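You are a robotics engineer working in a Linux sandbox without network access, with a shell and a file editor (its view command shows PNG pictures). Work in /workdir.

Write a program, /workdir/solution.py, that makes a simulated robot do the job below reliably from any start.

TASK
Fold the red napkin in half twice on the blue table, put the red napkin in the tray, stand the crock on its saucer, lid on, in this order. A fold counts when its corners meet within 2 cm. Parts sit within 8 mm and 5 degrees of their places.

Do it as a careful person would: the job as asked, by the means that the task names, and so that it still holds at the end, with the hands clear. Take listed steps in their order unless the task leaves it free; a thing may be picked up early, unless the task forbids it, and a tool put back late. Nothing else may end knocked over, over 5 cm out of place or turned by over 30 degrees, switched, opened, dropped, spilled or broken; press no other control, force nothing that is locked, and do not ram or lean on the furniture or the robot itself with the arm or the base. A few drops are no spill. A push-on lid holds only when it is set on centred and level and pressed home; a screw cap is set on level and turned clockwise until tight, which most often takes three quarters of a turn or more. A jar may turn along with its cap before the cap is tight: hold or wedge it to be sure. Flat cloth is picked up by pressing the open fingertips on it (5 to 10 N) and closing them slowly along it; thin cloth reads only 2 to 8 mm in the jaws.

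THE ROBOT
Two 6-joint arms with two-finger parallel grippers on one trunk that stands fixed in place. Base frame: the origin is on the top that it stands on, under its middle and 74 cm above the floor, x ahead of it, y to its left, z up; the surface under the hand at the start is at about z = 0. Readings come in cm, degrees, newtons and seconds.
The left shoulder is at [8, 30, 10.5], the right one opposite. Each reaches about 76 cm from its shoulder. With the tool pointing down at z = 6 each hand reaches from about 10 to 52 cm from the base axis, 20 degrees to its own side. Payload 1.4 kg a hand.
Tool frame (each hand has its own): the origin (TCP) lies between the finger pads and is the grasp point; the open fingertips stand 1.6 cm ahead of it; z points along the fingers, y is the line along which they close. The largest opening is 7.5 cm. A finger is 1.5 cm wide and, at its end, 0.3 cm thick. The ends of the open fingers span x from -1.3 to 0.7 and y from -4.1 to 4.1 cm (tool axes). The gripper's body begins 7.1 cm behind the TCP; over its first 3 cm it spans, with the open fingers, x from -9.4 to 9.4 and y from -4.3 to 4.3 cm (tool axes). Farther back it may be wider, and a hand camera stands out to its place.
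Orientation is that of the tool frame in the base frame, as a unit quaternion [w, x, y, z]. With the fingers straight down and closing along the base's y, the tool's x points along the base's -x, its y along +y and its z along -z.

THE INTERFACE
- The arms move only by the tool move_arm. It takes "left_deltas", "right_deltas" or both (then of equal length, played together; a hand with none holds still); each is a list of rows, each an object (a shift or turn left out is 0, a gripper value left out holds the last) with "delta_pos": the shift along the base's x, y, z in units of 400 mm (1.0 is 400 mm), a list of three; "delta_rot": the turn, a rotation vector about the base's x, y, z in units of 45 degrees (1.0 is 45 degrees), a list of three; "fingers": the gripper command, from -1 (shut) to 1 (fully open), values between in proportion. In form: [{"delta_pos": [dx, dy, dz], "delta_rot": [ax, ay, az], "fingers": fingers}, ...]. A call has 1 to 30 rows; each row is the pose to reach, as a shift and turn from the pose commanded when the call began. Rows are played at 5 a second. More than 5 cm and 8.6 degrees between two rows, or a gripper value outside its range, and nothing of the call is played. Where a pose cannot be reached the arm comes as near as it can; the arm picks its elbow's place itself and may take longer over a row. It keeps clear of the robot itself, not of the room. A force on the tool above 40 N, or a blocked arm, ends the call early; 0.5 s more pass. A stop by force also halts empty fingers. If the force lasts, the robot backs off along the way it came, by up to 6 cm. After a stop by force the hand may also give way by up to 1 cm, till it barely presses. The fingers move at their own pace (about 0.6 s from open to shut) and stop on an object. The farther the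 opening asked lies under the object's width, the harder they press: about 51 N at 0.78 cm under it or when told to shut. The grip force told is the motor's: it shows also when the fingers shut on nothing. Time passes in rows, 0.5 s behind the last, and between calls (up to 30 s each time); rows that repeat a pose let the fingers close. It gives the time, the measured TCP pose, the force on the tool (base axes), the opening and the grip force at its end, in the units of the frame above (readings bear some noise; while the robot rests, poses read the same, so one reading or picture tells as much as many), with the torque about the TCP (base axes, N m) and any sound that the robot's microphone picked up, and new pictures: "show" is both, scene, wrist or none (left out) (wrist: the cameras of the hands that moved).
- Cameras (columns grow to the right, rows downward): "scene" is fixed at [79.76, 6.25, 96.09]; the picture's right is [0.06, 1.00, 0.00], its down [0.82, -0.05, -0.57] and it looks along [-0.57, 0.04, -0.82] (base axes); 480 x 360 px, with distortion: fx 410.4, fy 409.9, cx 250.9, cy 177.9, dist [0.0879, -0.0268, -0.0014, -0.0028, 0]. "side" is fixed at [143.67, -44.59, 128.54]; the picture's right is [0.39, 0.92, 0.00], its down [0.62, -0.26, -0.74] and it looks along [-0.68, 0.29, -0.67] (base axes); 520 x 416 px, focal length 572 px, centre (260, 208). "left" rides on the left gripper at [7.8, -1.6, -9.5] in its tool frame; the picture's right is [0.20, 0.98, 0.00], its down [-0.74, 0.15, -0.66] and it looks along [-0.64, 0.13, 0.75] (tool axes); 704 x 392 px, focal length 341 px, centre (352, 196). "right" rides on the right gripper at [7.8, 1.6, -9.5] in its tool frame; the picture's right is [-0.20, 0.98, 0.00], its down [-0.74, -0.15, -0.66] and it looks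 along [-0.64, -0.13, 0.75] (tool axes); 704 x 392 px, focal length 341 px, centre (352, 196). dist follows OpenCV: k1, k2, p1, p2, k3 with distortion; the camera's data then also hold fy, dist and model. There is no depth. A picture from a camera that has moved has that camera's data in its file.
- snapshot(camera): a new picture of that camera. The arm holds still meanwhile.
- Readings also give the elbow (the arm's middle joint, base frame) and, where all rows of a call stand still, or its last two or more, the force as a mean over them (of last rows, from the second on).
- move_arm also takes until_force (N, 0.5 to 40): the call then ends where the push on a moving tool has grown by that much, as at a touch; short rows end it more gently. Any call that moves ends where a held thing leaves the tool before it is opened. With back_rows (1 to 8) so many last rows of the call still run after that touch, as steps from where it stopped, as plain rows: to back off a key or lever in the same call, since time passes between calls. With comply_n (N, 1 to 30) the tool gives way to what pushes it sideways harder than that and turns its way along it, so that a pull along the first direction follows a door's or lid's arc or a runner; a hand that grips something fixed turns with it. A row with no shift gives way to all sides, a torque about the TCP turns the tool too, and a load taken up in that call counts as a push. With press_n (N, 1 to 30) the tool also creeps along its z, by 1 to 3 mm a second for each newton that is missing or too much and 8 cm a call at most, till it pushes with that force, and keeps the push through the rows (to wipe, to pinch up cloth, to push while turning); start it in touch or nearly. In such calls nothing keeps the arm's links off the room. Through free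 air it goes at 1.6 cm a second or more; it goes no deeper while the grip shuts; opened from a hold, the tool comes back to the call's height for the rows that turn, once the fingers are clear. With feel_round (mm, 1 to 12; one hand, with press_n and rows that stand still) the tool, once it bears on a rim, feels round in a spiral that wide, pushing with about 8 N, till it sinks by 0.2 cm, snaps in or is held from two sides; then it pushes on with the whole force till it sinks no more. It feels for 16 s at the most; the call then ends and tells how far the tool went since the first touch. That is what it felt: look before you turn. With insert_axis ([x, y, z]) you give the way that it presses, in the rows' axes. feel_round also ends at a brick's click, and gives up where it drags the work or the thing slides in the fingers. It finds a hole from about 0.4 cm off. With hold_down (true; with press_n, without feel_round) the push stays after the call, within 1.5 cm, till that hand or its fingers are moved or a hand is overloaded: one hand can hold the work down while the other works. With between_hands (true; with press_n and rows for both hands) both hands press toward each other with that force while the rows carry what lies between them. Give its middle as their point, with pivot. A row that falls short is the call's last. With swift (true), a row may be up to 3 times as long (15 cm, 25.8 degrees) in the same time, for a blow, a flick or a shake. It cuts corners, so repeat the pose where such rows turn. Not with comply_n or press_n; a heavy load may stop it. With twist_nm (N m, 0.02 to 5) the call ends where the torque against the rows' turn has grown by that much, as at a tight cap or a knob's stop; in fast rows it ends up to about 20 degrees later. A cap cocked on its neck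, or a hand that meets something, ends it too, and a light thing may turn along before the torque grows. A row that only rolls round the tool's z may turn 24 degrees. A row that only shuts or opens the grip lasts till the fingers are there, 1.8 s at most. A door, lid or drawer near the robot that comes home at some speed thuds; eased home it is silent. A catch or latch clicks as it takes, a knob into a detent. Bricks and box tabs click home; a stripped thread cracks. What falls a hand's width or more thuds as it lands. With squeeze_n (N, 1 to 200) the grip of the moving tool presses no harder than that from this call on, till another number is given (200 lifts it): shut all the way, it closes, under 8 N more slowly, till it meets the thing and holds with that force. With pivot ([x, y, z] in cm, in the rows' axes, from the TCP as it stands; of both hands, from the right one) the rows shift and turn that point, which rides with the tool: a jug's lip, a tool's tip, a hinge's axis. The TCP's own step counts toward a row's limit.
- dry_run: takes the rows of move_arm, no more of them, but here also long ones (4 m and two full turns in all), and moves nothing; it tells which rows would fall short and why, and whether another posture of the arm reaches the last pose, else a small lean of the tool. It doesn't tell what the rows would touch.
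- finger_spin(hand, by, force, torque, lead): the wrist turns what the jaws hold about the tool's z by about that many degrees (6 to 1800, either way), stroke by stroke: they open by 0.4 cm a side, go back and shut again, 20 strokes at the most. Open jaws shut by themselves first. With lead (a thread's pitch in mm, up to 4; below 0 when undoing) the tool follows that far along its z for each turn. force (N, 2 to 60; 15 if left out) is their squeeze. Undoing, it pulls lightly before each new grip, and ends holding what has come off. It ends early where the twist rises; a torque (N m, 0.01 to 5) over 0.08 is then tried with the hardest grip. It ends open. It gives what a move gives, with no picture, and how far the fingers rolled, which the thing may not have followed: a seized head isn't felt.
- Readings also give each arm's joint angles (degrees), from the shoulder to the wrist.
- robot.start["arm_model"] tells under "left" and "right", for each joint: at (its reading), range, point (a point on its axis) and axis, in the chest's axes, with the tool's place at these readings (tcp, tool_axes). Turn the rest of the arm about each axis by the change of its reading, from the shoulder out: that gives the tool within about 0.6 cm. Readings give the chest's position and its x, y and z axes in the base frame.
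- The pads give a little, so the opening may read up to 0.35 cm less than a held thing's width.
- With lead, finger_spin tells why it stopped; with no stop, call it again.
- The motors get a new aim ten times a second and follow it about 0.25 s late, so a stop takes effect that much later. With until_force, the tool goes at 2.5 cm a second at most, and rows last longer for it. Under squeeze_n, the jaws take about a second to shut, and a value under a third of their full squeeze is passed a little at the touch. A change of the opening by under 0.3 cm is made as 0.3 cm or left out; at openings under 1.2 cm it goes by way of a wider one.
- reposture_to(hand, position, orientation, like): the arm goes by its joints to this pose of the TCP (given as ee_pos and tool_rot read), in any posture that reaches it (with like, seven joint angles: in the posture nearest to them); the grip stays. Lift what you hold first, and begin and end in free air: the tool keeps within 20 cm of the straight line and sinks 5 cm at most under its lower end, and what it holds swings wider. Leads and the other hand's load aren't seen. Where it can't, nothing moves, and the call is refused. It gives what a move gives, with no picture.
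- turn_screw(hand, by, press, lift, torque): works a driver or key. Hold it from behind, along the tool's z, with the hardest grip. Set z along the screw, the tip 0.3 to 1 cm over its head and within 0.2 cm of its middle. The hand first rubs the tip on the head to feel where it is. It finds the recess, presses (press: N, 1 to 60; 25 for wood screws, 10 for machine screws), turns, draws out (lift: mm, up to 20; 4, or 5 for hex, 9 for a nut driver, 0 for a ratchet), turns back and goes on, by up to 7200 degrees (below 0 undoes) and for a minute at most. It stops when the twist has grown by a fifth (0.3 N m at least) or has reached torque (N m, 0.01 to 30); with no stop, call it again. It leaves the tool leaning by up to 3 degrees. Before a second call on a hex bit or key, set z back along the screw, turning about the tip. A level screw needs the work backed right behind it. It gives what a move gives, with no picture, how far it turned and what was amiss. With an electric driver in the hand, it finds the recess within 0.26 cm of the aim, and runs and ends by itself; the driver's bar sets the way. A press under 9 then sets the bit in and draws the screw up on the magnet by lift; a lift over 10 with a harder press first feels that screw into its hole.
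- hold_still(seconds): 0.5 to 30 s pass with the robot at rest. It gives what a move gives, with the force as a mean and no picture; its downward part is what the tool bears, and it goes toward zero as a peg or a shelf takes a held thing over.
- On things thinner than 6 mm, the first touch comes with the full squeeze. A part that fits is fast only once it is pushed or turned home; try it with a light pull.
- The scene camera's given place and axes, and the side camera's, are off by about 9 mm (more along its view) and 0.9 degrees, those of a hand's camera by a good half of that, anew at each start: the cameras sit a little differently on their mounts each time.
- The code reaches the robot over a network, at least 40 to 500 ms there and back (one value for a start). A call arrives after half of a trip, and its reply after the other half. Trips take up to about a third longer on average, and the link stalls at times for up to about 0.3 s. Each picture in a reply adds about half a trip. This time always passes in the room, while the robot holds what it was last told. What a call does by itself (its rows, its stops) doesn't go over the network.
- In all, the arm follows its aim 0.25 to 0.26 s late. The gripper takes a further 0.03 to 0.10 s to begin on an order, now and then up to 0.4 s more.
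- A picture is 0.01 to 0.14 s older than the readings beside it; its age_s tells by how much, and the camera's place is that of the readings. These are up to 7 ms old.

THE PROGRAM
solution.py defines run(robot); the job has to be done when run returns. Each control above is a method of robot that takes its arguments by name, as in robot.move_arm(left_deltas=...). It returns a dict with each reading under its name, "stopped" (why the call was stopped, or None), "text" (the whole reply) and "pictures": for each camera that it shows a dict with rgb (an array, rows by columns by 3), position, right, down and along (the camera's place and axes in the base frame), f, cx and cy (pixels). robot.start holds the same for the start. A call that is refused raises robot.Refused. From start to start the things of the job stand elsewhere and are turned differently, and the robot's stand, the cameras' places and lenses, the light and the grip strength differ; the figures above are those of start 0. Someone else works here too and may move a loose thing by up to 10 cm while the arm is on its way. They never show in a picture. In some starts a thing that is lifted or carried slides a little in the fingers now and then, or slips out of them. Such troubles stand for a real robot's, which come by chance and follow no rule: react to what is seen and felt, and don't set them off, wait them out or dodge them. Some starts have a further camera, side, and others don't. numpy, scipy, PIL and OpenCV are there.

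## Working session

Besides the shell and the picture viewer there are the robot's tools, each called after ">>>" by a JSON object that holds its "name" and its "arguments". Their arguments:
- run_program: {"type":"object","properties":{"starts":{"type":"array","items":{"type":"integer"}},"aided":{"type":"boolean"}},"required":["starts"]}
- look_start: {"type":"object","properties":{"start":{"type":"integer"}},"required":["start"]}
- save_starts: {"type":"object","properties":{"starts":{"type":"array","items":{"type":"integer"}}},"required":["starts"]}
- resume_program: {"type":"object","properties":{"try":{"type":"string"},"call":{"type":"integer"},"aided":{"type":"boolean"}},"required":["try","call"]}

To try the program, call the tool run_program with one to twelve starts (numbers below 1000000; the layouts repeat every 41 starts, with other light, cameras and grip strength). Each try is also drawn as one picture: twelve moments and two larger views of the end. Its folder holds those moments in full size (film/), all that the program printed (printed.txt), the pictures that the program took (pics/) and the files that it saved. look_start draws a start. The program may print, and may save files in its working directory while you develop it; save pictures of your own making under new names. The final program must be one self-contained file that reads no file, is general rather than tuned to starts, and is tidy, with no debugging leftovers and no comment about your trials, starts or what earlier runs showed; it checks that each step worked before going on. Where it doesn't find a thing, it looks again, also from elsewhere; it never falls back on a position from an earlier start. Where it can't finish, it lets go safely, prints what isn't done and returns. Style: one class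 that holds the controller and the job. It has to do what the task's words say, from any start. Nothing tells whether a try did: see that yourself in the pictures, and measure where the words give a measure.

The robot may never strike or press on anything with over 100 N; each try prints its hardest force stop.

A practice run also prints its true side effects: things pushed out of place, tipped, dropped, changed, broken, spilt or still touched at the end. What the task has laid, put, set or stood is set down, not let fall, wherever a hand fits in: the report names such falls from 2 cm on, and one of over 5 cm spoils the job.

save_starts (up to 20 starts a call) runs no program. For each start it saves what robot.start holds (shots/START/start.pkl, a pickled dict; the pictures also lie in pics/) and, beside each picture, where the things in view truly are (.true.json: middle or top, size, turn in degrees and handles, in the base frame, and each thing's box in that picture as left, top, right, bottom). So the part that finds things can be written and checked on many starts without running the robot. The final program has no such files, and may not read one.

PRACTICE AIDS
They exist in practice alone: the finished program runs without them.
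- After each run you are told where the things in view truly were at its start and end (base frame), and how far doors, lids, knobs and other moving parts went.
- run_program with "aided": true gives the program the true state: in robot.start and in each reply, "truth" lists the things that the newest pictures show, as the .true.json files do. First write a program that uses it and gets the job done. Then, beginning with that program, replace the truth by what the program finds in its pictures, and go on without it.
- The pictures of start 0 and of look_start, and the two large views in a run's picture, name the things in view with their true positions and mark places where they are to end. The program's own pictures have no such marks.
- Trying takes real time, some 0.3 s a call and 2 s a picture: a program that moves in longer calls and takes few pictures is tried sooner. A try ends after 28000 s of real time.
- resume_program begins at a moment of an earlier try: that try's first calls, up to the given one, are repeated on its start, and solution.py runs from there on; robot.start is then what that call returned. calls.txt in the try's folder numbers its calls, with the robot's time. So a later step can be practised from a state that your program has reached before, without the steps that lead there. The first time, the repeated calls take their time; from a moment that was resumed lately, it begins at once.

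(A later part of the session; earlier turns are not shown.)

```bash
cd /workdir; cat dev/p5_spread.py
```

```text
    # ------------------------------------------------------------ room on the table

    def clearance(self, xy, things=STUFF):
        """Level distance from points to the nearest of these things or part of the robot's stand."""
        gaps = [distance_to(n, self.places[n], xy) for n in things] + [np.linalg.norm(xy, axis=-1) - 6]
        for hand in HANDS:
            local = np.abs(xy - BASE[hand]) - (4.5, 10)
            gaps.append(np.linalg.norm(np.maximum(local, 0), axis=-1) + np.minimum(local.max(-1), 0))
        return np.min(gaps, axis=0)

    def crockery(self):
        """The crock and the lid as balls."""
        return np.array([[*self.places["crock"][:2], 2, 6.5], [*self.places["lid"][:2], 0, 4.5]])

    def room(self, things):
        """The coarse map's points, and their distance from these things and the table's edge."""
        xy = plane(MAP_ORIGIN, MAP_STEP, MAP_SHAPE, 0)[..., :2]
        room = np.minimum(self.clearance(xy, things), self.inside + 1.5)
        return xy, np.where((self.inside > -1) & (xy[..., 0] > 0), room, -50).astype(np.float32)

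    def edge_distance(self, xy):
        """How far these points lie inside the table's edge."""
        cells = np.moveaxis((xy - MAP_ORIGIN) / MAP_STEP, -1, 0)
        return ndimage.map_coordinates(self.inside, cells, order=1, mode="nearest")

    def margin(self, xy):
        return self.edge_distance(np.reshape(xy, (-1, 2))).min()

    def best_zone(self, things):
        """Merit, middle and turn of the best square among these things on which to lay the napkin out."""
        xy, room = self.room(things)
        grid = (np.indices((91, 91)) - 45.0).transpose(1, 2, 0) * MAP_STEP
        best = (-np.inf,)
        for angle in range(-50, 51, 5):
            axes = turn(UP, angle)[:2, :2]
            score = cv2.erode(room, (np.abs(grid @ axes).max(2) <= SIDE / 2).astype(np.uint8))
            score = np.minimum(score, 4) + 2 * np.minimum(score, 0)
            for hand, side in zip(HANDS, (1, -1)):
                near, far = (np.linalg.norm(xy + axes @ (u, 14 * side) - BASE[hand], axis=2) for u in (-14, 14))
                score = score - 0.1 * np.maximum(far - 46, 0) - 0.7 * np.maximum(np.maximum(near, far) - 57, 0)
                score = score - 0.25 * np.maximum(18 - near, 0)
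                arm = xy + axes @ (-14, 14 * side) - BASE[hand]
                along = np.clip(-(arm @ BASE[hand]) / (arm ** 2).sum(2).clip(1), 0, 1)
                score = score - 0.4 * np.maximum(16 - np.linalg.norm(BASE[hand] + along[..., None] * arm, axis=2), 0)
            best = max(best, (score.max() - abs(angle) / 15, *xy[np.unravel_index(score.argmax(), score.shape)], angle))
        return best

    def plan_zone(self):
        """Choose that square; the things that have to make way for it."""
        options = []
        for movable in ((), ("lid",), ("crock",), ("lid", "crock")):
            merit, *zone = self.best_zone([n for n in STUFF if n not in movable])
            options.append((merit - 4 * len(movable), zone, movable))
            if max(options)[0] > 3 - 4 * max(1, len(movable)):
                break
        merit, zone, movable = max(options)
        self.middle, self.axes = vec(*zone[:2], 0), turn(UP, zone[2])
        self.near = min(HANDS, key=lambda h: np.linalg.norm(self.middle[:2] - BASE[h]))
        self.far = OTHER[self.near]
        return movable

    def at(self, ahead, aside, z, hand):
        """A point given from the middle of that square; aside counts toward this hand's side."""
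        return self.middle + self.axes @ vec(ahead, aside if hand == "left" else -aside, z)

    # ------------------------------------------------------------ handling cloth

    def hidden(self, camera):
        """Balls of the arms that stand between a camera and the table."""
        return [ball for h in HANDS for ball in body(h, self.angles(h) + self.errors[h][:6])[:6 if h == camera else None]
                if h != camera or ball[2] < 15]

    def map_napkin(self, hands, guess, matters=None, sharp=3.2):
        """Picture the napkin, which should lie about a ring of points, till its outline is known where it matters."""
        points = plane(guess.mean(0)[:2] - CELL * CELLS / 2, CELL, (CELLS, CELLS), guess[0, 2])
        evidence, red = np.zeros((2, CELLS, CELLS)), np.zeros((CELLS, CELLS))
        used = {h: [] for h in hands}
        wanted = guess
        for k in range(4):
            hand = min(hands, key=lambda h: np.linalg.norm(wanted.mean(0)[:2] - BASE[h]) + 12 * len(used[h]))
            used[hand].append(self.lookout(hand, wanted, 0.0, used[hand]))
            views = self.visit({hand: used[hand][-1]}, 0.0)
            if not k:
                views.append(self.look("scene"))
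                self.watch(views[-1])
            for view in views:
                new = cloth_evidence(view, points, self.hidden(view["name"]))
                evidence, red = np.maximum(evidence, new[:2]), np.where(new[0] > evidence[0], new[2], red)
            mask = silhouette(*evidence)
            if mask.sum() * CELL ** 2 > 30:
                edge = cv2.morphologyEx(mask, cv2.MORPH_GRADIENT, np.ones((7, 7), np.uint8)) > 0
                wanted = points[edge & (evidence.max(0) < sharp)]
                wanted = wanted[matters(wanted[:, :2])] if matters else wanted
                if len(wanted) < 40:
                    break
        if mask.sum() * CELL ** 2 <= 30:
            raise Unfinished("the napkin is not to be seen")
        self.places["napkin"] = points[mask > 0].mean(0)
        return shape_of(points[..., :2], mask, red)

    def stance(self, hand, point, across, opening, other=None, askew=90, roll=0, overhang=-0.3, slant=(0, 0)):
        """The tool's turn for a pinch at a point, closing as nearly along a direction as it can; or None."""
        others = body(OTHER[hand], self.aimed(OTHER[hand]) if other is None else other)
        options = []
        for step in range(0, 360, 10):
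            yaw, off = heading(across) + 90 + step, abs(wrap(step, 180))
            fingers = point + np.outer((-1, 1), turn(UP, yaw)[:2, 1]) * opening / 2
            rim = distance_to("tray", self.places["tray"], np.vstack([fingers, fingers + 1.2 * turn(UP, yaw)[:2, 0]]))
            room = min(self.clearance(fingers, RIMS).min() - 1, self.margin(fingers) + overhang, max(rim.min() - 0.9, -rim.max() - 1.8))
            cost = off / 20 + abs(wrap(yaw - heading(point - BASE[hand]) - roll)) / 100 + 3 * max(0, 1.0 - room)
            if off <= askew and room > 0.3:
                options += [(cost + abs(lean - turn(UP, yaw)[:2, 0] @ slant) / 15, yaw, lean) for lean in range(-30, 41, 5)]
        for cost, yaw, lean in sorted(options):
            R = tool(yaw, lean)
            low, high = (self.exactly(hand, vec(*point, z) - 1.6 * R[:, 2], R) for z in (-1, 4))
            if low is not None and high is not None and gap(low, others) > APART and gap(low[6:-1], self.crockery()) > 0.5:
                return R
        return None

    def edge_grip(self, hand, edge, way, opening, layers=1, **options):
        """The grip with one finger on the cloth and one on the table beside its edge; or None."""
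        point = edge + opening / 4 * way
        R = self.stance(hand, point, way, opening, **options)
        return None if R is None else Grip(point, dipped(R, -6.5 * (layers + 2 * math.hypot(*R[:2, 2])) / opening * way), way)

    def both(self, grip):
        """Grips for the two hands at once, by a function of a hand and the other's posture; or None."""
        grips, other = {}, REST[self.near]
        for hand in (self.far, self.near):
            grips[hand] = grip(hand, other)
            if grips[hand] is None:
                return None
            other = self.command(hand, vec(*grips[hand].point, 1.5), grips[hand].turn)
        return grips

    def nudge(self, shifts, step=2.5, **options):
        """Shift the hands' aims, keeping what settle() has made up for."""
        ways = {}
        for hand, shift in shifts.items():
            p, R = self.true(hand, self.aimed(hand))
            ways[hand] = [(p + shift, R)]
        return self.glide(ways, step=step, **options)

    def tip(self, hand):
        p, R = self.pose(hand)
        return p + 1.6 * R[:, 2]

    def level(self, xy):
        """Height of what lies under a point: the table or the tray's floor."""
        return 0.6 if distance_to("tray", self.places["tray"], xy[:2]) < 0 else 0.0

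    def press(self, grips, opening, within=0.3, firmer=0.0):
        """Set the fingertips down at each hand's point and turn, and press; how far they were sent below the touch."""
        # A leaning finger touches with its edge and slides ahead; the arm gives, which raises the finger farther from its base.
        touch = {h: vec(*(xy - 1.5 * R[:2, 2]), self.level(xy) + 0.5 * abs(R[2, 0])) for h, (xy, R, _) in grips.items()}
        turns = {h: dipped(R, (1.1 + 2 * firmer) * unit(xy - BASE[h])) for h, (xy, R, _) in grips.items()}
        above = lambda z: {h: (touch[h] + z * UP - 1.6 * R[:, 2], R) for h, R in turns.items()}
        self.swing({h: self.command(h, *self.within_reach(h, *pose)) for h, pose in above(9).items()}, {h: opening for h in grips})
        self.glide({h: [pose] for h, pose in above(2.5).items()}, step=3.0)
        self.settle(above(2.5), within, tries=2)
        if any(np.linalg.norm((self.tip(h) - touch[h])[:2]) > 1.2 for h in grips):
            self.nudge({h: 7 * UP for h in grips})
            raise Unfinished("a hand did not get to the napkin")
        depth = {h: 0.3 + firmer + 0.024 * np.linalg.norm(grip.point - BASE[h]) for h, grip in grips.items()}
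        self.nudge({h: (touch[h][2] - depth[h] - self.tip(h)[2]) * UP for h in grips}, step=0.8)
        more = {h: min(0.7, (10 - self.state[h + "_force"][2]) / 8) for h in grips if self.state[h + "_force"][2] < 7}
        if more:
            self.nudge({h: -d * UP for h, d in more.items()})
        return {h: d + more.get(h, 0) for h, d in depth.items()}

    def slide(self, grips, widths, share=0.5):
        """Take the pressed fingers through these openings while the one farther into the cloth stays; where that one is."""
        tracks, spots = {}, {}
        for hand, grip in grips.items():
            p, R = self.true(hand, self.aimed(hand))
            inner = R[:, 1] * np.sign(R[:2, 1] @ grip.way) * (1, 1, 0)
            spots[hand] = self.tip(hand) + self.jaws[hand] / 2 * inner
            q, tracks[hand] = self.aimed(hand), []
            for width in widths:
                ahead = self.posture(hand, p + share * (self.jaws[hand] - width) * inner, R)
                q = q if ahead is None or np.abs(ahead - q).max() > 6.5 else ahead
                tracks[hand].append(q)
        self.play(tracks, {h: widths for h in grips})
        return spots

    def pinch(self, grips, opening, share=0.5, **options):
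        """Press the open fingertips on the cloth, shut them slowly and lift a little; where the cloth was taken."""
        depth = self.press(grips, opening, **options)
        self.holding.update(grips)
        widths = np.linspace(opening, 1.3, math.ceil((opening - 1.3) / (1.1 if share else 1.5)) + 1)[1:]
        spots = self.slide(grips, np.r_[widths, [0] * (3 if share else 1)], share)
        self.nudge({h: vec(*2 * share * grip.way, 2.5 + depth[h]) for h, grip in grips.items()})
        return spots

    def holds(self, hand):
        return self.jaws[hand] == 0 and self.width(hand) > 0.04

    def let_go(self, hands, opening=4.0):
        """Open, draw the fingers back and make sure that no cloth has stayed on them."""
        low = {h: self.pose(h) for h in hands}
        ways = {h: [(p - 4 * R[:, 2] + z * UP, R) for z in (0, 5)] for h, (p, R) in low.items()}
        self.holding.difference_update(hands)
        for attempt in range(4):
            self.hold({h: opening for h in hands})
            self.glide({h: [self.within_reach(h, *pose) for pose in ways[h]] for h in hands}, step=3.0)
            self.hold({h: 0 for h in hands})
            hands = [h for h in hands if self.holds(h)]
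            if not hands:
                return
            self.glide({h: [(low[h][0] + UP, low[h][1])] for h in hands}, step=3.0)
            opening = (1.5, 7.5, 4.0, 4.0)[attempt]
        raise Unfinished("the napkin clings to a finger")

    def carry(self, ways, step=4.0, rest=0):
        """Take the fingertips that hold the napkin through these points, each with the tool's turn if the arm reaches so."""
        poses = {h: [] for h in ways}
        for stop in zip(*ways.values()):
            shift = self.leeway([(h, p - 1.6 * R[:, 2], R) for h, (p, R) in zip(ways, stop)])
            for hand, (p, R) in zip(ways, stop):
                R = self.true(hand, self.command(hand, p + shift - 1.6 * R[:, 2], R))[1]
                poses[hand].append((p + shift - 1.6 * R[:, 2], R))
        self.glide(poses, step=step, rest=rest)
        if self.state["stopped"] or not all(map(self.holds, ways)):
            raise Unfinished("the napkin slipped out of the fingers")

    def radial(self, hand, p, lean=15):
        return tool(heading(p[:2] - BASE[hand]), lean)

    def put_down(self):
        """Lower whatever the hands may still hold of the napkin onto the table, and clear them."""
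        hands = sorted(self.holding)
        idle = [h for h in HANDS if h not in hands]
        if idle:
            self.nudge({h: max(0.1, 10 - self.tip(h)[2]) * UP for h in idle})
            self.rest(*idle)
        if hands:
            if max(self.tip(h)[2] for h in hands) > 7:
                ends = {h: self.at(-5, 11, 3, h) for h in hands}
                self.glide({h: [(p + 1.6 * UP, self.radial(h, p))] for h, p in ends.items()})
            self.let_go(hands)

    # ------------------------------------------------------------ laying the napkin out

    def take(self, hand, shape, merit, inset=0.0, missed=0, **options):
        """Pinch the napkin at, or so far inside, the best tip of its outline that can be got at; where it is held."""
        for opening, layers in ((4.0, 1), (5.0, 1.8), (6.0, 2.5), (4.5, 0.7), (7.0, 2.0))[missed:]:
            score = merit(shape.rim) + 6 * pointed(shape)
            for _ in range(12):
                tip = shape.rim[score.argmax()]
                way = inward(shape, tip)
                grip = self.edge_grip(hand, tip + inset * way, way, opening, 0 if inset else layers, **options)
                if grip:
                    break
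                score[np.linalg.norm(shape.rim - tip, axis=1) < 3] -= 100
            else:
                break
            spot = self.pinch({hand: grip}, opening)[hand]
            if self.width(hand) > 0.11:
                return spot
            self.let_go([hand])
            shape = self.map_napkin([hand], ring(tip, 8, 0.3), lambda xy: np.linalg.norm(xy - tip, axis=1) < 9)
        raise Unfinished("the napkin could not be pinched")

    def stretch(self, middle, turns, span):
        """Draw the hands apart until the cloth between them is taut; the span at which it is."""
        while True:
            self.carry({h: [(middle + self.axes[:, 1] * side * span / 2, turns[h])] for h, side in zip(HANDS, (1, -1))}, rest=1)
            got = (self.tip("left") - self.tip("right")) @ self.axes[:, 1]
            if span - got > 2.5 or span > 39.5:
                return got
            span += 4.5

    def lay_out(self, square=False):
        """Lift the napkin with both hands and lay it on the table toward the robot; how far apart they hold it.

        If they hold two neighbouring corners squarely, the tools turn with the cloth, so that its edge stays straight.
        """
        def pair(ahead, z, span):
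            edge = max(12, span / 2)
            return {self.far: self.at(ahead, edge, z, self.far), self.near: self.at(ahead, edge - span, z, self.far)}

        def turns(slope):
            if not square:
                return {h: self.radial(h, self.at(-5, 12, 0, h)) for h in HANDS}
            down, across = turn(self.axes[:, 1], slope) @ self.axes[:, 0], {h: self.middle - self.at(0, 1, 0, h) for h in HANDS}
            return {h: aligned(sense[h] * (across[h] - down), -UP) for h in HANDS}

        def through(*stops, **options):
            self.carry({h: [(pair(ahead, z, span)[h], turns(slope)[h]) for ahead, z, slope in stops] for h in HANDS}, **options)
        tips = {h: self.tip(h) for h in HANDS}
        sense = {h: np.sign(self.pose(h)[1][:, 0] @ (tips[OTHER[h]] - tips[h])) for h in HANDS}
        span = np.linalg.norm((tips["left"] - tips["right"])[:2])
        raised = pair(4, 33, span - 2)
        self.carry({h: [(vec(*(0.96 * tips[h] + 0.04 * tips[OTHER[h]])[:2], 16), self.pose(h)[1]), (raised[h], turns(90)[h])]
                    for h in HANDS})
        span = self.stretch(sum(raised.values()) / 2, turns(90), span + 2) + 0.3
        deep, low = (29, 1.5) if span < 33 else (25, 3.5)
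        first, last = deep - 5, -13.5
        while np.linalg.norm(pair(first, 0, span)[self.far][:2] - BASE[self.far]) > 71:
            first -= 1
        last += max(0, self.leeway([(h, p + 1.6 * UP, turns(0)[h]) for h, p in pair(last, low, span).items()])[0])
        through((first, deep + 3, 90), rest=3)
        # Unless it is to stay, the far side is drawn in further, to where it is easily pinched.
        rise = 0 if square else 2 * max(0, last + deep - 11)
        through((first - 3, deep - 1, 80), (last + 9, 8 + rise / 2, 40), (last, low + rise, 0), (last, low, 0), step=3.0)
        return span

    def lift_heap(self, hand, shape):
        """Take the napkin by a part that sticks out or, if it is folded, by its top layer, and let it hang."""
        def merit(rim):
            cramped = 3 * np.maximum(4 - np.abs(self.clearance(rim)), 0)
            reach = np.linalg.norm(rim - BASE[hand], axis=1)
            return np.linalg.norm(rim - rim.mean(0), axis=1) - cramped - np.maximum(np.abs(reach - 36) - 16, 0)
        self.rest(OTHER[hand])
        loose, self.loose = self.loose, None
        if loose is None:
            here = self.take(hand, shape, merit)
        else:
            here = self.take(hand, shape, lambda rim: -np.linalg.norm(rim - nearest(loose, BASE[hand]), axis=1), inset=2.8)
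        self.carry({hand: [(vec(*(0.8 * here + 0.2 * self.middle)[:2], 30), self.radial(hand, here))]})

    def draw_out(self, shape):
        """Let the heap hang from one hand and trail it on the table; the other hand takes the corner that hung lowest."""
        near, far = self.near, self.far
        if np.linalg.norm(shape.rim - BASE[near], axis=1).min() > 50:
            self.lift_heap(far, shape)
            self.carry({far: [(p, self.radial(far, self.middle)) for p in (self.at(0, 12, 42, far), self.at(0, -3, 4, far))]})
            self.let_go([far])
            self.rest(far)
            shape = self.map_napkin([near], ring(self.middle, 12, 0.3))
        self.lift_heap(near, shape)
        top, end = self.at(2, 24, 40, far), self.at(-4, -20, 9, far)
        self.carry({near: [(p, self.radial(near, top)) for p in (self.at(2, 10, 45, far), top)]}, rest=3)
        self.carry({near: [(end, tool(0.6 * heading(top - end) + 0.4 * heading(end[:2] - BASE[near]), 25))]})
        way = unit((top - end)[:2])
        shape = self.map_napkin([far], ring(self.at(0, 5, 0, far), 9, 0.3), lambda xy: (xy - end[:2]) @ way > 12)
        self.take(far, shape, lambda rim: rim @ way)

    def take_next(self, shape, way):
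        """With the free hand take the corner, one side's length from the held one, that lies farthest along a way."""
        held = self.tip(self.far)[:2]

        def merit(rim):
            return rim @ way - 3 * np.maximum(np.abs(np.linalg.norm(rim - held, axis=1) - 26.5) - 5, 0)
        self.take(self.near, shape, merit)

    def side_corners(self, shape, ks):
        """The tips of the outline at two corners, if they are a side's length apart with straight cloth between; else None."""
        box = corners(shape, self.axes[:, 0])
        a, b = box[list(ks)]
        along = unit(a - b)
        edge = shape.rim[np.abs((shape.rim - a) @ (-along[1], along[0])) < 8]
        if abs(np.linalg.norm(a - b) - SIDE) < 2.5 and blunt(shape, (a, b)).max() < 2.8 and ragged(edge, box) < 2 and shape.area > 550:
            return {"left": nearest(shape.rim, a), "right": nearest(shape.rim, b)}
        return None

    def open_out(self):
        """Lay the napkin out from both hands, going from corner to corner till it hangs by one of its sides."""
        ahead = self.axes[:2, 0]
        for again in (True, True, True, False):
            span = self.lay_out()
            self.let_go([self.near])
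            held = self.tip(self.far)[:2]
            shape = self.map_napkin([self.near], ring(self.at(6, 0, 0, self.far), 15, 0.3), lambda xy: (xy - held) @ ahead > 10)
            if not again or (span < SIDE + 3 or shape.area > 700) and self.side_corners(shape, FAR):
                break
            self.take_next(shape, ahead)
        self.let_go([self.far])

    def side_grips(self, shape, tips):
        """Grips on two neighbouring corners, rolled so that the tools can turn with the cloth; or None."""
        return self.both(lambda h, other: self.edge_grip(h, tips[h], inward(shape, tips[h]), 4.0, other=other,
                                                         askew=50, roll=self.roll(h)))

    def roll(self, hand):
        return math.copysign(90, (self.at(0, 14, 0, hand)[:2] - BASE[hand]) @ self.axes[:2, 1])

    def take_side(self, grips):
        """Take two neighbouring corners, one with each hand."""
        self.pinch(grips, 4.0, share=0)
        for hand in [h for h in HANDS if self.width(h) <= 0.11]:
            self.let_go([hand])
            point = grips[hand].point
            shape = self.map_napkin([hand], ring(point, 8, 0.3), lambda xy: np.linalg.norm(xy - point, axis=1) < 9)
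            self.take(hand, shape, lambda rim: -np.linalg.norm(rim - point, axis=1), roll=self.roll(hand))

    def stroke(self, grips):
        """One finger of each hand holds the cloth down while the other slides out toward its edge."""
        self.rest(*[h for h in HANDS if h not in grips])
        depth = self.press(grips, 1.3)
        self.slide(grips, np.linspace(1.3, 7.0, 6)[1:], share=0.65)
        self.nudge({h: (6 + depth[h]) * UP for h in grips})

    def smooth(self, ends):
        """Stroke the cloth flat toward these ends, each a point and the way into the cloth; two at once if the hands reach."""
        def grip(hand, end, inner, other):
            for angle in (0, 20, -20, 40, -40):
                way = turn(UP, angle)[:2, :2] @ inner
                R = self.stance(hand, end + 1.7 * inner + 0.5 * way, way, 6.0, other, askew=10, overhang=9)
                if R is not None and self.margin(end + 5 * way) > 0.8:
                    return Grip(end + 1.7 * inner + 3.5 * way, dipped(R, 1.8 * way), way)
            return None
        grips = len(ends) == 2 and self.both(lambda h, other: grip(h, *ends[HANDS.index(h)], other))
        if grips:
            return self.stroke(grips)
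        for end, inner in ends:
            for hand in sorted(HANDS, key=lambda h: abs(np.linalg.norm(end - BASE[h]) - 36)):
                found = grip(hand, end, inner, REST[OTHER[hand]])
                if found:
                    self.stroke({hand: found})
                    break

    def lies_flat(self, shape, box):
        return np.abs(sides(box) - SIDE).max() < 1.5 and blunt(shape, box).max() < 2.6 and ragged(shape.rim, box) < 1.6

    def spread(self):
        """Lay the napkin out flat; its outline, its corners and the grips for its first fold."""
        guess, order, strokes = ring(self.places["napkin"], 11, 0.3), [FAR, NEAR], 0
        for _ in range(16):
            shape = self.map_napkin(HANDS, guess)
            if self.disturbed:
                self.make_room()
                continue
            box, guess = corners(shape, self.axes[:, 0]), ring(self.middle, 19, 0.3)
            tips = {ks: self.side_corners(shape, ks) for ks in order}
            grips = {ks: tips[ks] and self.side_grips(shape, tips[ks]) for ks in order}
            if grips[NEAR] and self.lies_flat(shape, box):
                curled = blunt(shape, box) > (1.0, 1.4, 9)[strokes]
                if not curled.any():
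                    return shape, box, grips[NEAR]
                for ks in (FAR, NEAR):
                    self.smooth([(box[k], diagonal(box, k)) for k in ks if curled[k]])
                strokes += 1
                continue
            strokes = 0
            if any(grips.values()):
                order.sort(key=lambda ks: not grips[ks])
                self.take_side(grips[order[0]])
                self.lay_out(square=True)
                self.let_go(HANDS, 3.0)
                order.reverse()
                continue
            if shape.area > 650:
                across = unit((self.at(0, -1, 0, self.far) - self.middle)[:2])
                self.rest(self.near)
                self.take(self.far, shape, lambda rim: rim @ (0.5 * self.axes[:2, 0] - across))
                self.take_next(shape, across)
            else:
                self.draw_out(shape)
            self.open_out()
            order = [FAR, NEAR]
        raise Unfinished("the napkin would not lie flat")
```

```bash
cd /workdir; cat dev/p8_job.py dev/main.py; cat dev/x35.py; cat dev/xh.py; cat tmp/v.sh; cat tmp/ed.py
```

```text
    # ------------------------------------------------------------ the job

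    def prepare(self):
        self.survey()
        self.make_room()

    def make_room(self):
        for name in self.plan_zone():
            self.make_way(name)
        self.disturbed = False

    def napkin(self, attempts=7):
        """Fold the napkin twice and put it in the tray; from the beginning again if a check fails."""
        for left in reversed(range(attempts)):
            try:
                return self.fold_and_store()
            except Unfinished:
                self.put_down()
                if not left:
                    raise
                self.search("napkin")

    def do(self):
        steps = [("finding the things", self.prepare),
                 ("folding the napkin and putting it in the tray", self.napkin),
                 ("standing the crock on its saucer", lambda: self.stack("crock", "saucer", WELL)),
                 ("putting the lid on", lambda: self.stack("lid", "crock", SEAT))]
        try:
            while steps:
                steps[0][1]()
                steps.pop(0)
        except Unfinished as trouble:
            print(f"Stopped: {trouble}. Not done: {'; '.join(name for name, _ in steps)}.")
            self.put_down()
        self.swing(REST)


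def run(robot):
    Job(robot).do()


def spy(j):
    """Logs the truth round strokes, tugs and measurements."""
    S = dict(ids=None, stage="", frame=None)
    plain = {n: getattr(j, n) for n in ("tug", "fold_once", "fold_again", "to_tray", "folded", "smooth", "second_fold", "carry", "spread", "trail")}
    plain["misfit"] = misfit

    def note(tag, look=True):
        if not j.truth or S["ids"] is None:
            return
        if look:
            j.look("scene")
        C = own(j)[S["ids"]]
        ev(j, "note", what=tag, **S)
        if S["stage"] == "doubled":
            F = square_to(C[[0, 3], :2], j.truth["red napkin"]["centre"][:2] - C[0, :2]) * [[-1], [1]]
            j.log("P", S["stage"], tag, meet(j)[0], np.round(np.r_[F @ (C[1] - C[0])[:2], C[1, 2], C[0, 2]], 1), np.round(np.r_[F @ (C[2] - C[3])[:2] * (-1, 1), C[2, 2], C[3, 2]], 1))
        elif S["frame"] is not None:
            j.log("P", S["stage"], tag, meet(j)[1], *[np.round(np.r_[S["frame"] @ (c - C[0])[:2], c[2] - C[0, 2]], 1) for c in C[1:]], "A z", C[0, 2], "top", j.truth["red napkin"]["top_z"])

    def spread():
        S.update(ids=None, stage="", frame=None)
        return plain["spread"]()

    def fold_once(square, grips):
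        if j.truth:
            S.update(ids=[int(np.linalg.norm(own(j)[:, :2] - c, axis=1).argmin()) for c in square], stage="doubled")
        r = plain["fold_once"](square, grips)
        note("folded")
        return r

    def second_fold(box, shifts):
        r = plain["second_fold"](box, shifts)
        if len(shifts) == 1 and S["ids"] and S["stage"] == "quartered" and r[3][0] == 0:
            S["ids"] = S["ids"][::-1]
        return r

    def fold_again(box, hems):
        S["stage"] = "quartered"
        return plain["fold_again"](box, hems)

    def to_tray(box, hem):
        S["stage"] = "tray"
        return plain["to_tray"](box, hem)

    def folded(guess, height):
        r = plain["folded"](guess, height)
        if S["stage"] != "doubled":
            S["frame"] = corner_axes(r[1], 0)
        note("mapped", False)
        return r

    def smooth(ends):
        if S["stage"] == "quartered":
            if S["frame"] is None:
                way = ends[0][1]
                side = vec(-way[1], way[0])
                S["frame"] = np.array([way, side * np.sign(side @ (j.truth["red napkin"]["centre"][:2] - own(j)[S["ids"][0], :2]))]) if j.truth else None
            note("unstroked")
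        plain["smooth"](ends)

    def carry(*a, **kw):
        if S["stage"] == "tray":
            note("pinched")
        return plain["carry"](*a, **kw)

    def tug(corner, shift, inner):
        j.log("P tug", S["stage"], shift)
        plain["tug"](corner, shift, inner)

    def spy_misfit(shape, box, k, hem, size):
        r = plain["misfit"](shape, box, k, hem, size)
        if j.truth:
            ev(j, "misfit", box=box, k=k, hem=hem, size=size, found=r, **S)
        j.log("P  misfit", k, None if r is None else -corner_axes(box, k) @ r[1], "sides", np.round(sides(box), 1), f"ragged {ragged(shape.rim, box):.1f}")
        return r
    globals()["misfit"] = spy_misfit
    for n, f in list(locals().items()):
        if n in plain and n != "misfit":
            setattr(j, n, f)
    play = j.play

    def timed(*a, **kw):
        if j.state["time"] > LIMIT:
            raise RuntimeError("time")
        return play(*a, **kw)
    j.play = timed


def experiment(j):
    spy(j)
    try:
        j.prepare()
        j.napkin(ATTEMPTS)
        print("done", round(j.state["time"]))
    except (Unfinished, RuntimeError) as e:
        print("stopped", e)




def resume(j):
    import base64, zlib
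    key = min(RESUME, key=lambda k: abs(k[0] - j.state["time"]) + abs(k[1] - j.state["left_ee_pos"][0]))
    d = RESUME[key]
    j.errors = {k: np.array(v) for k, v in d["errors"].items()}
    j.places = {k: None if v is None else np.array(v) for k, v in d["places"].items()}
    j.aim = {h: forward(h, np.array(q)) for h, q in d["aim"].items()}
    j.jaws = {h: 0.0 if j.width(h) < 1.2 else j.width(h) for h in HANDS}
    for k, v in d["zone"].items():
        setattr(j, k, np.array(v) if isinstance(v, list) else v)
    top = np.frombuffer(zlib.decompress(base64.b64decode(d["top"])), np.uint8).reshape(MAP_SHAPE).copy()
    j.inside = depth_map(top)
    pickle.dump(("zone", j.calls, dict(middle=j.middle, axes=j.axes, near=j.near, far=j.far, inside=j.inside)), j.trace)
    j.log("resume", d["name"], d["k"])
    return d["k"]


def own(j):
    return np.array(j.truth["red napkin"]["own_corners"])


def meet(j):
    C = own(j)
    D = np.linalg.norm(C[:, None] - C[None], axis=2)
    return round(float(min(max(D[0, 1], D[2, 3]), max(D[1, 2], D[3, 0]))), 1), round(float(D.max()), 1)


def ev(j, tag, **kw):
    pickle.dump(("ev", j.calls, tag, dict(kw, C=own(j), t=j.state["time"])), j.trace)
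    j.trace.flush()


def pairs(j, tag):
    C = own(j)
    m = meet(j)
    if m[1] < 12:
        b = C[:, 2].argmin()
        j.log("P", tag, m, *[np.round(c - C[0] * (1, 1, 0), 1) for c in C], "top", j.truth["red napkin"]["top_z"])
    else:
        ps = min(([(0, 1), (3, 2)], [(1, 2), (0, 3)]), key=lambda ps: sum(np.linalg.norm(C[a] - C[b]) for a, b in ps))
        j.log("P", tag, m, *[f"{a}-{b} {np.round(C[a, :2] - C[b, :2], 1)} z {C[a, 2]} {C[b, 2]} at {C[b, :2]}" for a, b in ps], "top", j.truth["red napkin"]["top_z"])
#!/bin/bash
cd /workdir; cp dev/$1 dev/xv.py; echo "$2" >> dev/xv.py; dev/build.sh xv.py
def edit(p, pairs):
    p='/workdir/'+p; s=open(p).read()
    for a,b in pairs:
        assert s.count(a)==1,(p,a,s.count(a))
        s=s.replace(a,b)
    open(p,'w').write(s)
def between(p,a,b,new):
    p='/workdir/'+p; s=open(p).read(); i=s.index(a); k=s.index(b,i) if b else len(s)
    open(p,'w').write(s[:i]+new+s[k:])
```

```bash
cd /workdir; cat dev/p4_base.py
```

```text
# ---------------------------------------------------------------- controller and job

class Unfinished(Exception):
    """A step of the job could not be done."""


REST = {"left": vec(20, -15, 65, 80, 0, 0), "right": vec(-20, -15, 65, 80, 0, 0)}
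SWEEP = [vec(az, -10, 65, 82, 28 * way, 105 * way) for az, way in ((-10, -1), (30, 1), (70, -1), (-30, 1), (20, 0), (85, 1))]
HOME = joints("left", vec(39, 30, 11), DOWN)  # the posture at which the tool's place reads true
SPREAD = np.r_[0.4, 0.4, 0.4, 2.3, 1.3, 2.2, np.full(3, 0.38), np.full(3, 0.35), np.full(3, 0.17)]


class Job:
    def __init__(self, robot):
        self.robot = robot
        self.state = robot.start
        self.errors = {h: np.zeros(15) for h in HANDS}
        self.errors.update(scene=np.zeros(6), side=np.zeros(6))
        self.aim = {h: self.reading(h) for h in HANDS}
        self.jaws = {h: 7.5 for h in HANDS}
        self.adrift = set()  # hands whose aim is known only roughly, since a row fell short
        self.holding = set()  # hands that have pinched the napkin and not let it go
        self.places = {}
        self.disturbed = False  # whether a thing has been moved since room for the napkin was chosen
        self.loose = None  # where the open corners of the folded napkin lie
        self.lookouts = {}
        self.blues = {}  # of each camera, the bluest colour in each of its pictures

    # ------------------------------------------------------------ moving

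    def reading(self, hand):
        return vec(*self.state[hand + "_ee_pos"]), from_quat(self.state[hand + "_tool_rot"])

    def angles(self, hand):
        return joints(hand, *self.reading(hand))

    def pose(self, hand):
        return self.true(hand, self.angles(hand))

    def shift(self, hand, e):
        return forward(hand, HOME)[0] - forward(hand, HOME + e[:6])[0] + e[12:]

    def true(self, hand, q, errors=None):
        """Where the tool truly is at these readings; the errors are of joints, camera mount and tool."""
        e = self.errors[hand] if errors is None else errors
        p, R = forward(hand, q + e[:6])
        return p + self.shift(hand, e), R

    def width(self, hand):
        return self.state[hand + "_width"]

    def posture(self, hand, p, R):
        """Joint readings that truly put the tool at p, turned as nearly to R as the arm reaches; or None."""
        offsets = self.errors[hand][:6]
        p = p - self.shift(hand, self.errors[hand])
        axis = np.cross(vec(*(p[:2] - BASE[hand]), 0), UP)
        for extra in sorted(np.arange(-70, 125, 1.5), key=abs):
            leaning = turn(axis, extra) @ R
            q = joints(hand, p, leaning)
            for _ in range(3):
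                if abs(q[5]) > 113:
                    leaning = turn(leaning[:, 2], math.copysign(112, q[5]) - q[5]) @ leaning
                    q = joints(hand, p, leaning)
            if slack(q - offsets) > 0 and unhindered(hand, q):
                return q - offsets
        return None

    def command(self, hand, p, R):
        q = self.posture(hand, p, R)
        if q is None:
            raise Unfinished("a place is out of reach")
        return q

    def exactly(self, hand, p, R, margin=1.0):
        """The arm's balls if it reaches this very pose, else None."""
        q = joints(hand, p - self.shift(hand, self.errors[hand]), R)
        if slack(q - self.errors[hand][:6]) > margin and unhindered(hand, q):
            return body(hand, q)
        return None

    def leeway(self, poses):
        """The least shift along x that brings all of these (hand, place, turn) into reach."""
        for x in sorted(np.arange(-15, 15.1, 1.5), key=lambda x: abs(x - 0.1)):
            if all(self.posture(hand, p + (x, 0, 0), R) is not None for hand, p, R in poses):
                return vec(x, 0, 0)
        raise Unfinished("a place is out of reach")

    def within_reach(self, hand, p, R):
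        """This pose of an empty hand, shifted along x as far as need be, or else with the tool upright."""
        try:
            return p + self.leeway([(hand, p, R)]), R
        except Unfinished:
            R = tool(heading(p[:2] - BASE[hand]))
            return p + self.leeway([(hand, p, R)]), R

    def play(self, tracks, jaws=None, rest=0, **options):
        """Send each hand through its joint angles, a row each; jaws gives openings in cm, one or one a row."""
        count = max(len(t) for t in tracks.values()) + rest
        for first in range(0, count, 30):
            rows, aim, widths = {}, {}, {}
            for hand, track in tracks.items():
                p0, R0 = self.aim[hand]
                opening = np.broadcast_to((jaws or {}).get(hand, self.jaws[hand]), count)
                rows[hand + "_deltas"] = []
                for k in range(first, min(count, first + 30)):
                    p, R = aim[hand] = forward(hand, track[min(k, len(track) - 1)])
                    widths[hand] = float(opening[k])
                    rows[hand + "_deltas"].append({"delta_pos": ((p - p0) / 40).tolist(),
                                                   "delta_rot": (rotvec(R @ R0.T) / 45).tolist(),
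                                                   "fingers": min(1.0, widths[hand] / 3.75 - 1)})
            try:
                self.state = self.robot.move_arm(**rows, **options)
            except self.robot.Refused as refusal:
                raise Unfinished(f"a move was refused ({refusal})") from refusal
            self.aim.update(aim)
            self.jaws.update(widths)
            if self.state["stopped"] or "out of reach" in self.state["text"]:
                for hand in tracks:
                    if self.state["stopped"] or "short by 0.0 cm" not in self.state["text"]:
                        self.aim[hand] = self.reading(hand)
                    else:
                        self.aim[hand] = self.aim[hand][0], self.reading(hand)[1]
                if not self.state["stopped"]:
                    self.adrift.update(tracks)
                return False
        return True

    def thin(self, routes, step):
        """Rows along finely sampled joint routes, none longer than step cm or the matching turn."""
        def resampled(route, marks, way):
            return np.array([np.interp(marks, way, joint) for joint in np.transpose(route)]).T
        routes = {h: resampled(r, np.arange(2 * len(r) - 1) / 2, range(len(r))) for h, r in routes.items()}
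        lengths = []
        for hand, route in routes.items():
            poses = [forward(hand, q) for q in route]
            lengths.append([max(np.linalg.norm(b[0] - a[0]) / step,
                                np.linalg.norm(rotvec(b[1] @ a[1].T)) / max(7.5, 1.65 * step))
                            for a, b in zip(poses, poses[1:])])
        way = np.r_[0, np.cumsum(np.max(lengths, axis=0) + 1e-6)]
        marks = np.linspace(0, way[-1], math.ceil(way[-1]) + 1)[1:]
        return {h: resampled(r, marks, way) for h, r in routes.items()}

    def aimed(self, hand):
        return joints(hand, *self.aim[hand])

    def route(self, hand, goal):
        """Joint angles on the way to these, with the hand kept up."""
        route = np.linspace(self.aimed(hand), goal, 21)
        floor = min(forward(hand, route[0])[0][2], forward(hand, goal)[0][2], 14)
        for q in route[1:-1]:
            while forward(hand, q)[0][2] < floor and q[1] > -30:
                q[1] -= 1
        return route

    def swing(self, goals, jaws=None, step=8.0, **options):
        """Go by the joints to these angles, with empty hands; by way of their rest if the arms would come close."""
        left, right = (self.route(h, goals.get(h, self.aimed(h)))[2:-2:2] for h in HANDS)
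        idle = [h for h in HANDS if h not in self.holding]
        if idle and min(gap(body("left", a), body("right", b)) for a, b in zip(left, right)) < APART - 1:
            self.play(self.thin({h: self.route(h, REST[h]) for h in idle}, step), swift=True)
        return self.play(self.thin({h: self.route(h, q) for h, q in goals.items()}, step), jaws, swift=step > 4.6, **options)

    def rest(self, *hands):
        """Take empty hands out of the way."""
        if any(np.abs(self.aimed(h) - REST[h]).max() > 0.1 for h in hands):
            self.swing({h: REST[h] for h in hands})
        for hand in self.adrift.intersection(hands):
            p, R = self.aim[hand] = forward(hand, REST[hand])
            self.state = self.robot.reposture_to(hand=hand, position=p.tolist(), orientation=to_quat(R),
                                                 like=self.state[hand + "_joint angles"])
            self.adrift.remove(hand)

    def glide(self, ways, jaws=None, step=4.0, **options):
        """Take each hand in straight lines through its list of true poses."""
        routes = {}
        for hand, way in ways.items():
            way = [self.true(hand, self.aimed(hand))] + list(way)
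            route = [self.aimed(hand)]
            for (p0, R0), (p1, R1) in zip(way, way[1:]):
                spin = rotvec(R1 @ R0.T)
                for s in np.linspace(0, 1, 9)[1:]:
                    R = Rotation.from_rotvec(spin * s, degrees=True).as_matrix() @ R0
                    q = self.posture(hand, p0 + (p1 - p0) * s, R)
                    route.append(route[-1] if q is None else q)
            routes[hand] = route
        return self.play(self.thin(routes, step), jaws, **options)

    def settle(self, goals, within=0.15, tries=3):
        """Take out what the soft joints lag behind these true poses."""
        for _ in range(tries):
            tracks = {}
            for hand, (p, R) in goals.items():
                q = self.posture(hand, p, R)
                if q is not None and np.linalg.norm(self.pose(hand)[0] - p) > within:
                    tracks[hand] = [self.aimed(hand) + np.clip(q - self.angles(hand), -2, 2)]
                    tracks[hand][0][3] = min(tracks[hand][0][3], 87.0)
            if not tracks or not self.play(tracks):
                break

    def hold(self, jaws, rows=1, **options):
        return self.play({h: [self.aimed(h)] * rows for h in jaws}, jaws, **options)

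    # ------------------------------------------------------------ seeing

    def placed(self, view, errors=None):
        """The view with its camera where it truly was."""
        e = self.errors[view["name"]] if errors is None else errors
        if view["name"] in HANDS:
            p, R = self.true(view["name"], view["q"], e)
            at, axes = self.mount(view["name"], e)
            return dict(view, at=p + R @ at, axes=axes @ R.T)
        spin = Rotation.from_rotvec(e[3:], degrees=True).as_matrix()
        return dict(view, at=view["given"][0] + e[:3], axes=view["given"][1] @ spin.T)

    def mount(self, hand, errors=None):
        e = self.errors[hand] if errors is None else errors
        return CAMERA_AT[hand] + e[6:9], CAMERA_AXES[hand] @ Rotation.from_rotvec(e[9:12], degrees=True).as_matrix().T

    def view(self, name, picture):
        rgb = np.asarray(picture["rgb"])
        smooth = cv2.GaussianBlur(rgb.astype(np.float32), (0, 0), 0.8)
        view = {"name": name, "rgb": rgb, "f": picture["f"], "fy": picture.get("fy", picture["f"]),
                "cx": picture["cx"], "cy": picture["cy"], "dist": picture.get("dist"),
                "given": (vec(*picture["position"]), np.array([picture["right"], picture["down"], picture["along"]])),
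                "colours": log_colours(rgb), "warm": smooth[..., 0] - smooth[..., 2], "free": np.ones(rgb.shape[:2], np.uint8)}
        self.blues.setdefault(name, []).append(bluest(view["colours"]))
        self.paint(view)
        if name in HANDS:
            view["q"], view["width"] = self.angles(name), self.width(name)
            view["free"] = unhidden(*self.mount(name), view["width"], 7 if self.errors[name].any() else 20)
        return self.placed(view)

    def paint(self, view):
        """Tell the materials in a picture by comparison with the table, the bluest thing in its camera's first pictures."""
        seen, known = bluest(view["colours"]), max(self.blues[view["name"]][:5], key=blueness)
        view["tints"] = view["colours"] - (seen if abs(blueness(seen - known)) < 0.1 else known)
        view["is"] = materials(view["tints"])

    def look(self, name):
        return self.view(name, self.robot.snapshot(camera=name)["pictures"][name])

    def lookout_table(self, hand):
        """Random postures at base angle 0 from which the hand camera looks downward."""
        if hand not in self.lookouts:
            rng = np.random.default_rng(0)
            rows = []
            for q in rng.uniform([0, -28, 32, 55, -55, -112], [0, 65, 125, 82, 55, 112], (4000, 6)):
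                p, R = forward(hand, q)
                at, axes = p + R @ CAMERA_AT[hand], CAMERA_AXES[hand] @ R.T
                if p[2] > 13 and at[2] > 17 and axes[2, 2] < -0.45 and p[0] > 16:
                    rows.append((q, at - vec(*BASE[hand], 0), axes, p[2]))
            self.lookouts[hand] = [np.array(column) for column in zip(*rows)]
        return self.lookouts[hand]

    def lookout(self, hand, points, width, unlike=(), other=None, above=13):
        """Joint angles from which the hand camera shows these points best."""
        qs, at, axes, height = self.lookout_table(hand)
        free = unhidden(*self.mount(hand), width, 18)
        free[:14], free[-14:], free[:, :14], free[:, -14:] = 0, 0, 0, 0
        local = points[::1 + len(points) // 24] - vec(*BASE[hand], 0)
        ranked = []
        for az in np.clip(heading(local.mean(0)) + np.arange(-30, 31, 10), -95, 95):
            sight = (local @ turn(UP, az))[None] - at[:, None]
            d = sight @ axes.transpose(0, 2, 1)
            uv = (vec(352, 196) + 340.7 * d[..., :2] / np.maximum(d[..., 2:], 0.5)).astype(int)
            seen = free[np.clip(uv[..., 1], 0, 391), np.clip(uv[..., 0], 0, 703)]
            far = np.linalg.norm(sight, axis=2)
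            merit = (seen * np.minimum(1, 30 / far) * (sight[..., 2] / far) ** 2).mean(1) * seen.mean(1) ** 2
            q = qs + vec(az, 0, 0, 0, 0, 0)
            score = merit * np.exp(-np.abs(q - self.aimed(hand)).max(1) / 400) * (height > above)
            for used in unlike:
                score = score * step_up(np.abs(q - used).max(1), 0, 110)
            order = np.argsort(-score)
            ranked += [(score[i], q[i]) for i in np.r_[order[:40], order[40:600:8]]]
        others = body(OTHER[hand], self.aimed(OTHER[hand]) if other is None else other)
        for score, q in sorted(ranked, key=lambda r: -r[0]):
            way = np.linspace(q, self.aimed(hand), 7)[:5]
            if all(gap(body(hand, on_way), others) > APART + 1 and unhindered(hand, on_way) for on_way in way):
                return q - self.errors[hand][:6]
        return REST[hand]

    # ------------------------------------------------------------ finding the things, and the arms' errors

    def visit(self, goals, width=7.5):
        """Pictures from the hand cameras at these joint angles."""
        self.swing(goals, {h: width for h in goals}, step=9.0, rest=1)
        return [self.look(h) for h in goals]

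    def find_things(self, views):
        taken = []
        for name, room in (("tray", 15), ("saucer", 8), ("lid", 7), ("crock", 7), ("napkin", 0)):
            self.places[name] = spot(views, name, taken)
            if self.places[name] is not None:
                taken.append((self.places[name], room))
        return len(taken) == 5

    def survey(self):
        """Find every thing, and fit the errors of joints and cameras to the things' outlines."""
        views = [self.view(n, p) for n, p in self.state["pictures"].items()]
        self.glide({h: [(self.pose(h)[0] + 5 * UP, turn(self.pose(h)[1][:, 1], -15) @ self.pose(h)[1])] for h in HANDS})
        for k, posture in enumerate(SWEEP):
            views += self.visit({h: posture * MIRROR[h] for h in HANDS})
            if k in (1, 2):
                views += [self.look(n) for n in ("scene", "side") if n in self.robot.start["pictures"]]
            for view in views if k else ():
                self.paint(view)
            if k and self.find_things(views):
                break
        else:
            raise Unfinished("not found: " + ", ".join(n for n, p in self.places.items() if p is None))
        self.calibrate(views, (30, 14, 7))
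        used = {h: [v["q"] for v in views if v["name"] == h] for h in HANDS}
        for k in range(4):
            goals = {}
            for hand in HANDS:
                near = sorted(STUFF, key=lambda n: np.linalg.norm(self.places[n][:2] - BASE[hand]))
                near = [n for n in near if np.linalg.norm(self.places[n][:2] - BASE[hand]) < 48] or near[:1]
                name = near[k % len(near)]
                goals[hand] = self.lookout(hand, outline(name, self.places[name])[::4], 7.5, used[hand][1:],
                                           goals.get(OTHER[hand], REST[OTHER[hand]]))
                used[hand].append(goals[hand])
            views += self.visit(goals)
        self.calibrate(views, (14, 7, 4))
        self.inside = table_top([self.placed(v) for v in views])

    def spotted(self, views, name):
        """A thing's rough place in these pictures, away from the other things; or None."""
        others = [n for n in STUFF if n != name and name != "napkin"]
        return spot(views, name, [(self.places[n], 15 if n == "tray" else 4) for n in others])

    def search(self, name):
        """Look round the table for a thing whose place is not known any more."""
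        self.rest(*HANDS)
        views = [self.look("scene")]
        for posture in SWEEP:
            views += self.visit({h: posture * MIRROR[h] for h in HANDS}, 0.0)
            found = self.spotted(views, name)
            if found is not None:
                self.places[name] = found
                return
        raise Unfinished(f"the {name} is not to be seen")

    def watch(self, view, names=STUFF):
        """Follow the rigid things that a picture of the scene shows away from their places; which they are."""
        moved = []
        for name in names:
            found = measure([view], name, self.places[name])
            rough = self.spotted([view], name) if found is None else None
            found = found if rough is None else measure([view], name, rough)
            if found is not None and 1.5 < np.linalg.norm((found - self.places[name])[:2]) < 13:
                self.places[name] = found
                moved.append(name)
        self.disturbed |= bool(moved)
        return moved

    def calibrate(self, views, reaches):
        """Least squares over the errors of arms and cameras and the places of the rigid things."""
        names = list(self.errors) + list(STUFF)
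        value = lambda n: self.errors[n] if n in self.errors else self.places[n]
        ends = np.cumsum([len(value(n)) for n in names])
        part = {n: np.arange(end - len(value(n)), end) for n, end in zip(names, ends)}
        x = np.concatenate([value(n) for n in names])
        mean, spread = x.copy(), np.full(len(x), 3.0)
        for n in self.errors:
            mean[part[n]], spread[part[n]] = 0, SPREAD if n in HANDS else 0.6
        spread[[part[n][2] for n in RIMS]] = 0.01
        tips = {(h, side): [] for h in HANDS for side in (-1, 1)}
        for view in views:
            if view["name"] in HANDS and view["width"] > 7.3:
                for side, uv in view.setdefault("tips", fingertips(view)).items():
                    tips[view["name"], side].append(uv)

        def tip_misfit(hand, side, uv):
            def misfit(x):
                at, axes = self.mount(hand, x[part[hand]])
                return (project(dict(HAND_LENS, at=at, axes=axes), tip_point(side, 7.5))[0] - uv) / 1.2
            return misfit, part[hand][6:12], 99.0, 1.0

        def rim_misfit(view, reach):
            now = self.placed(view, x[part[view["name"]]])
            seen = {n: rim_edges(now, n, x[part[n]], reach if view["name"] in HANDS else reach / 2) for n in STUFF}
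            seen = {n: s for n, s in seen.items() if len(s[0]) > 7}

            def misfit(x):
                now = self.placed(view, x[part[view["name"]]])
                return np.concatenate([((project(now, outline(n, x[part[n]])[k])[0] - uv) * normal).sum(1)
                                       for n, (k, uv, normal) in seen.items()])
            count = sum(len(s[0]) for s in seen.values())
            noise = 1.5 if view["name"] in HANDS else 0.7
            return misfit, np.concatenate([part[n] for n in [view["name"], *seen]]), reach / 3, \
                min(1, 10 / count) / noise ** 2 if count else 0

        for reach in reaches:
            terms = [tip_misfit(h, side, np.median(uv, axis=0)) for (h, side), uv in tips.items() if uv]
            terms += [t for t in (rim_misfit(v, reach) for v in views) if t[3]]
            slopes = [np.transpose([(f(x + 0.01 * (np.arange(len(x)) == i)) - f(x)) * 100 for i in used])
                      for f, used, _, _ in terms]
            for _ in range(6):
                H, g = np.diag(spread ** -2), (x - mean) / spread ** 2
                for (f, used, scale, weight), J in zip(terms, slopes):
                    r = f(x)
                    w = weight / (1 + (r / scale) ** 2)
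                    H[np.ix_(used, used)] += J.T @ (J * w[:, None])
                    g[used] += J.T @ (w * r)
                x = x - np.linalg.solve(H, g)
        for n in names:
            value(n)[:] = x[part[n]]
```

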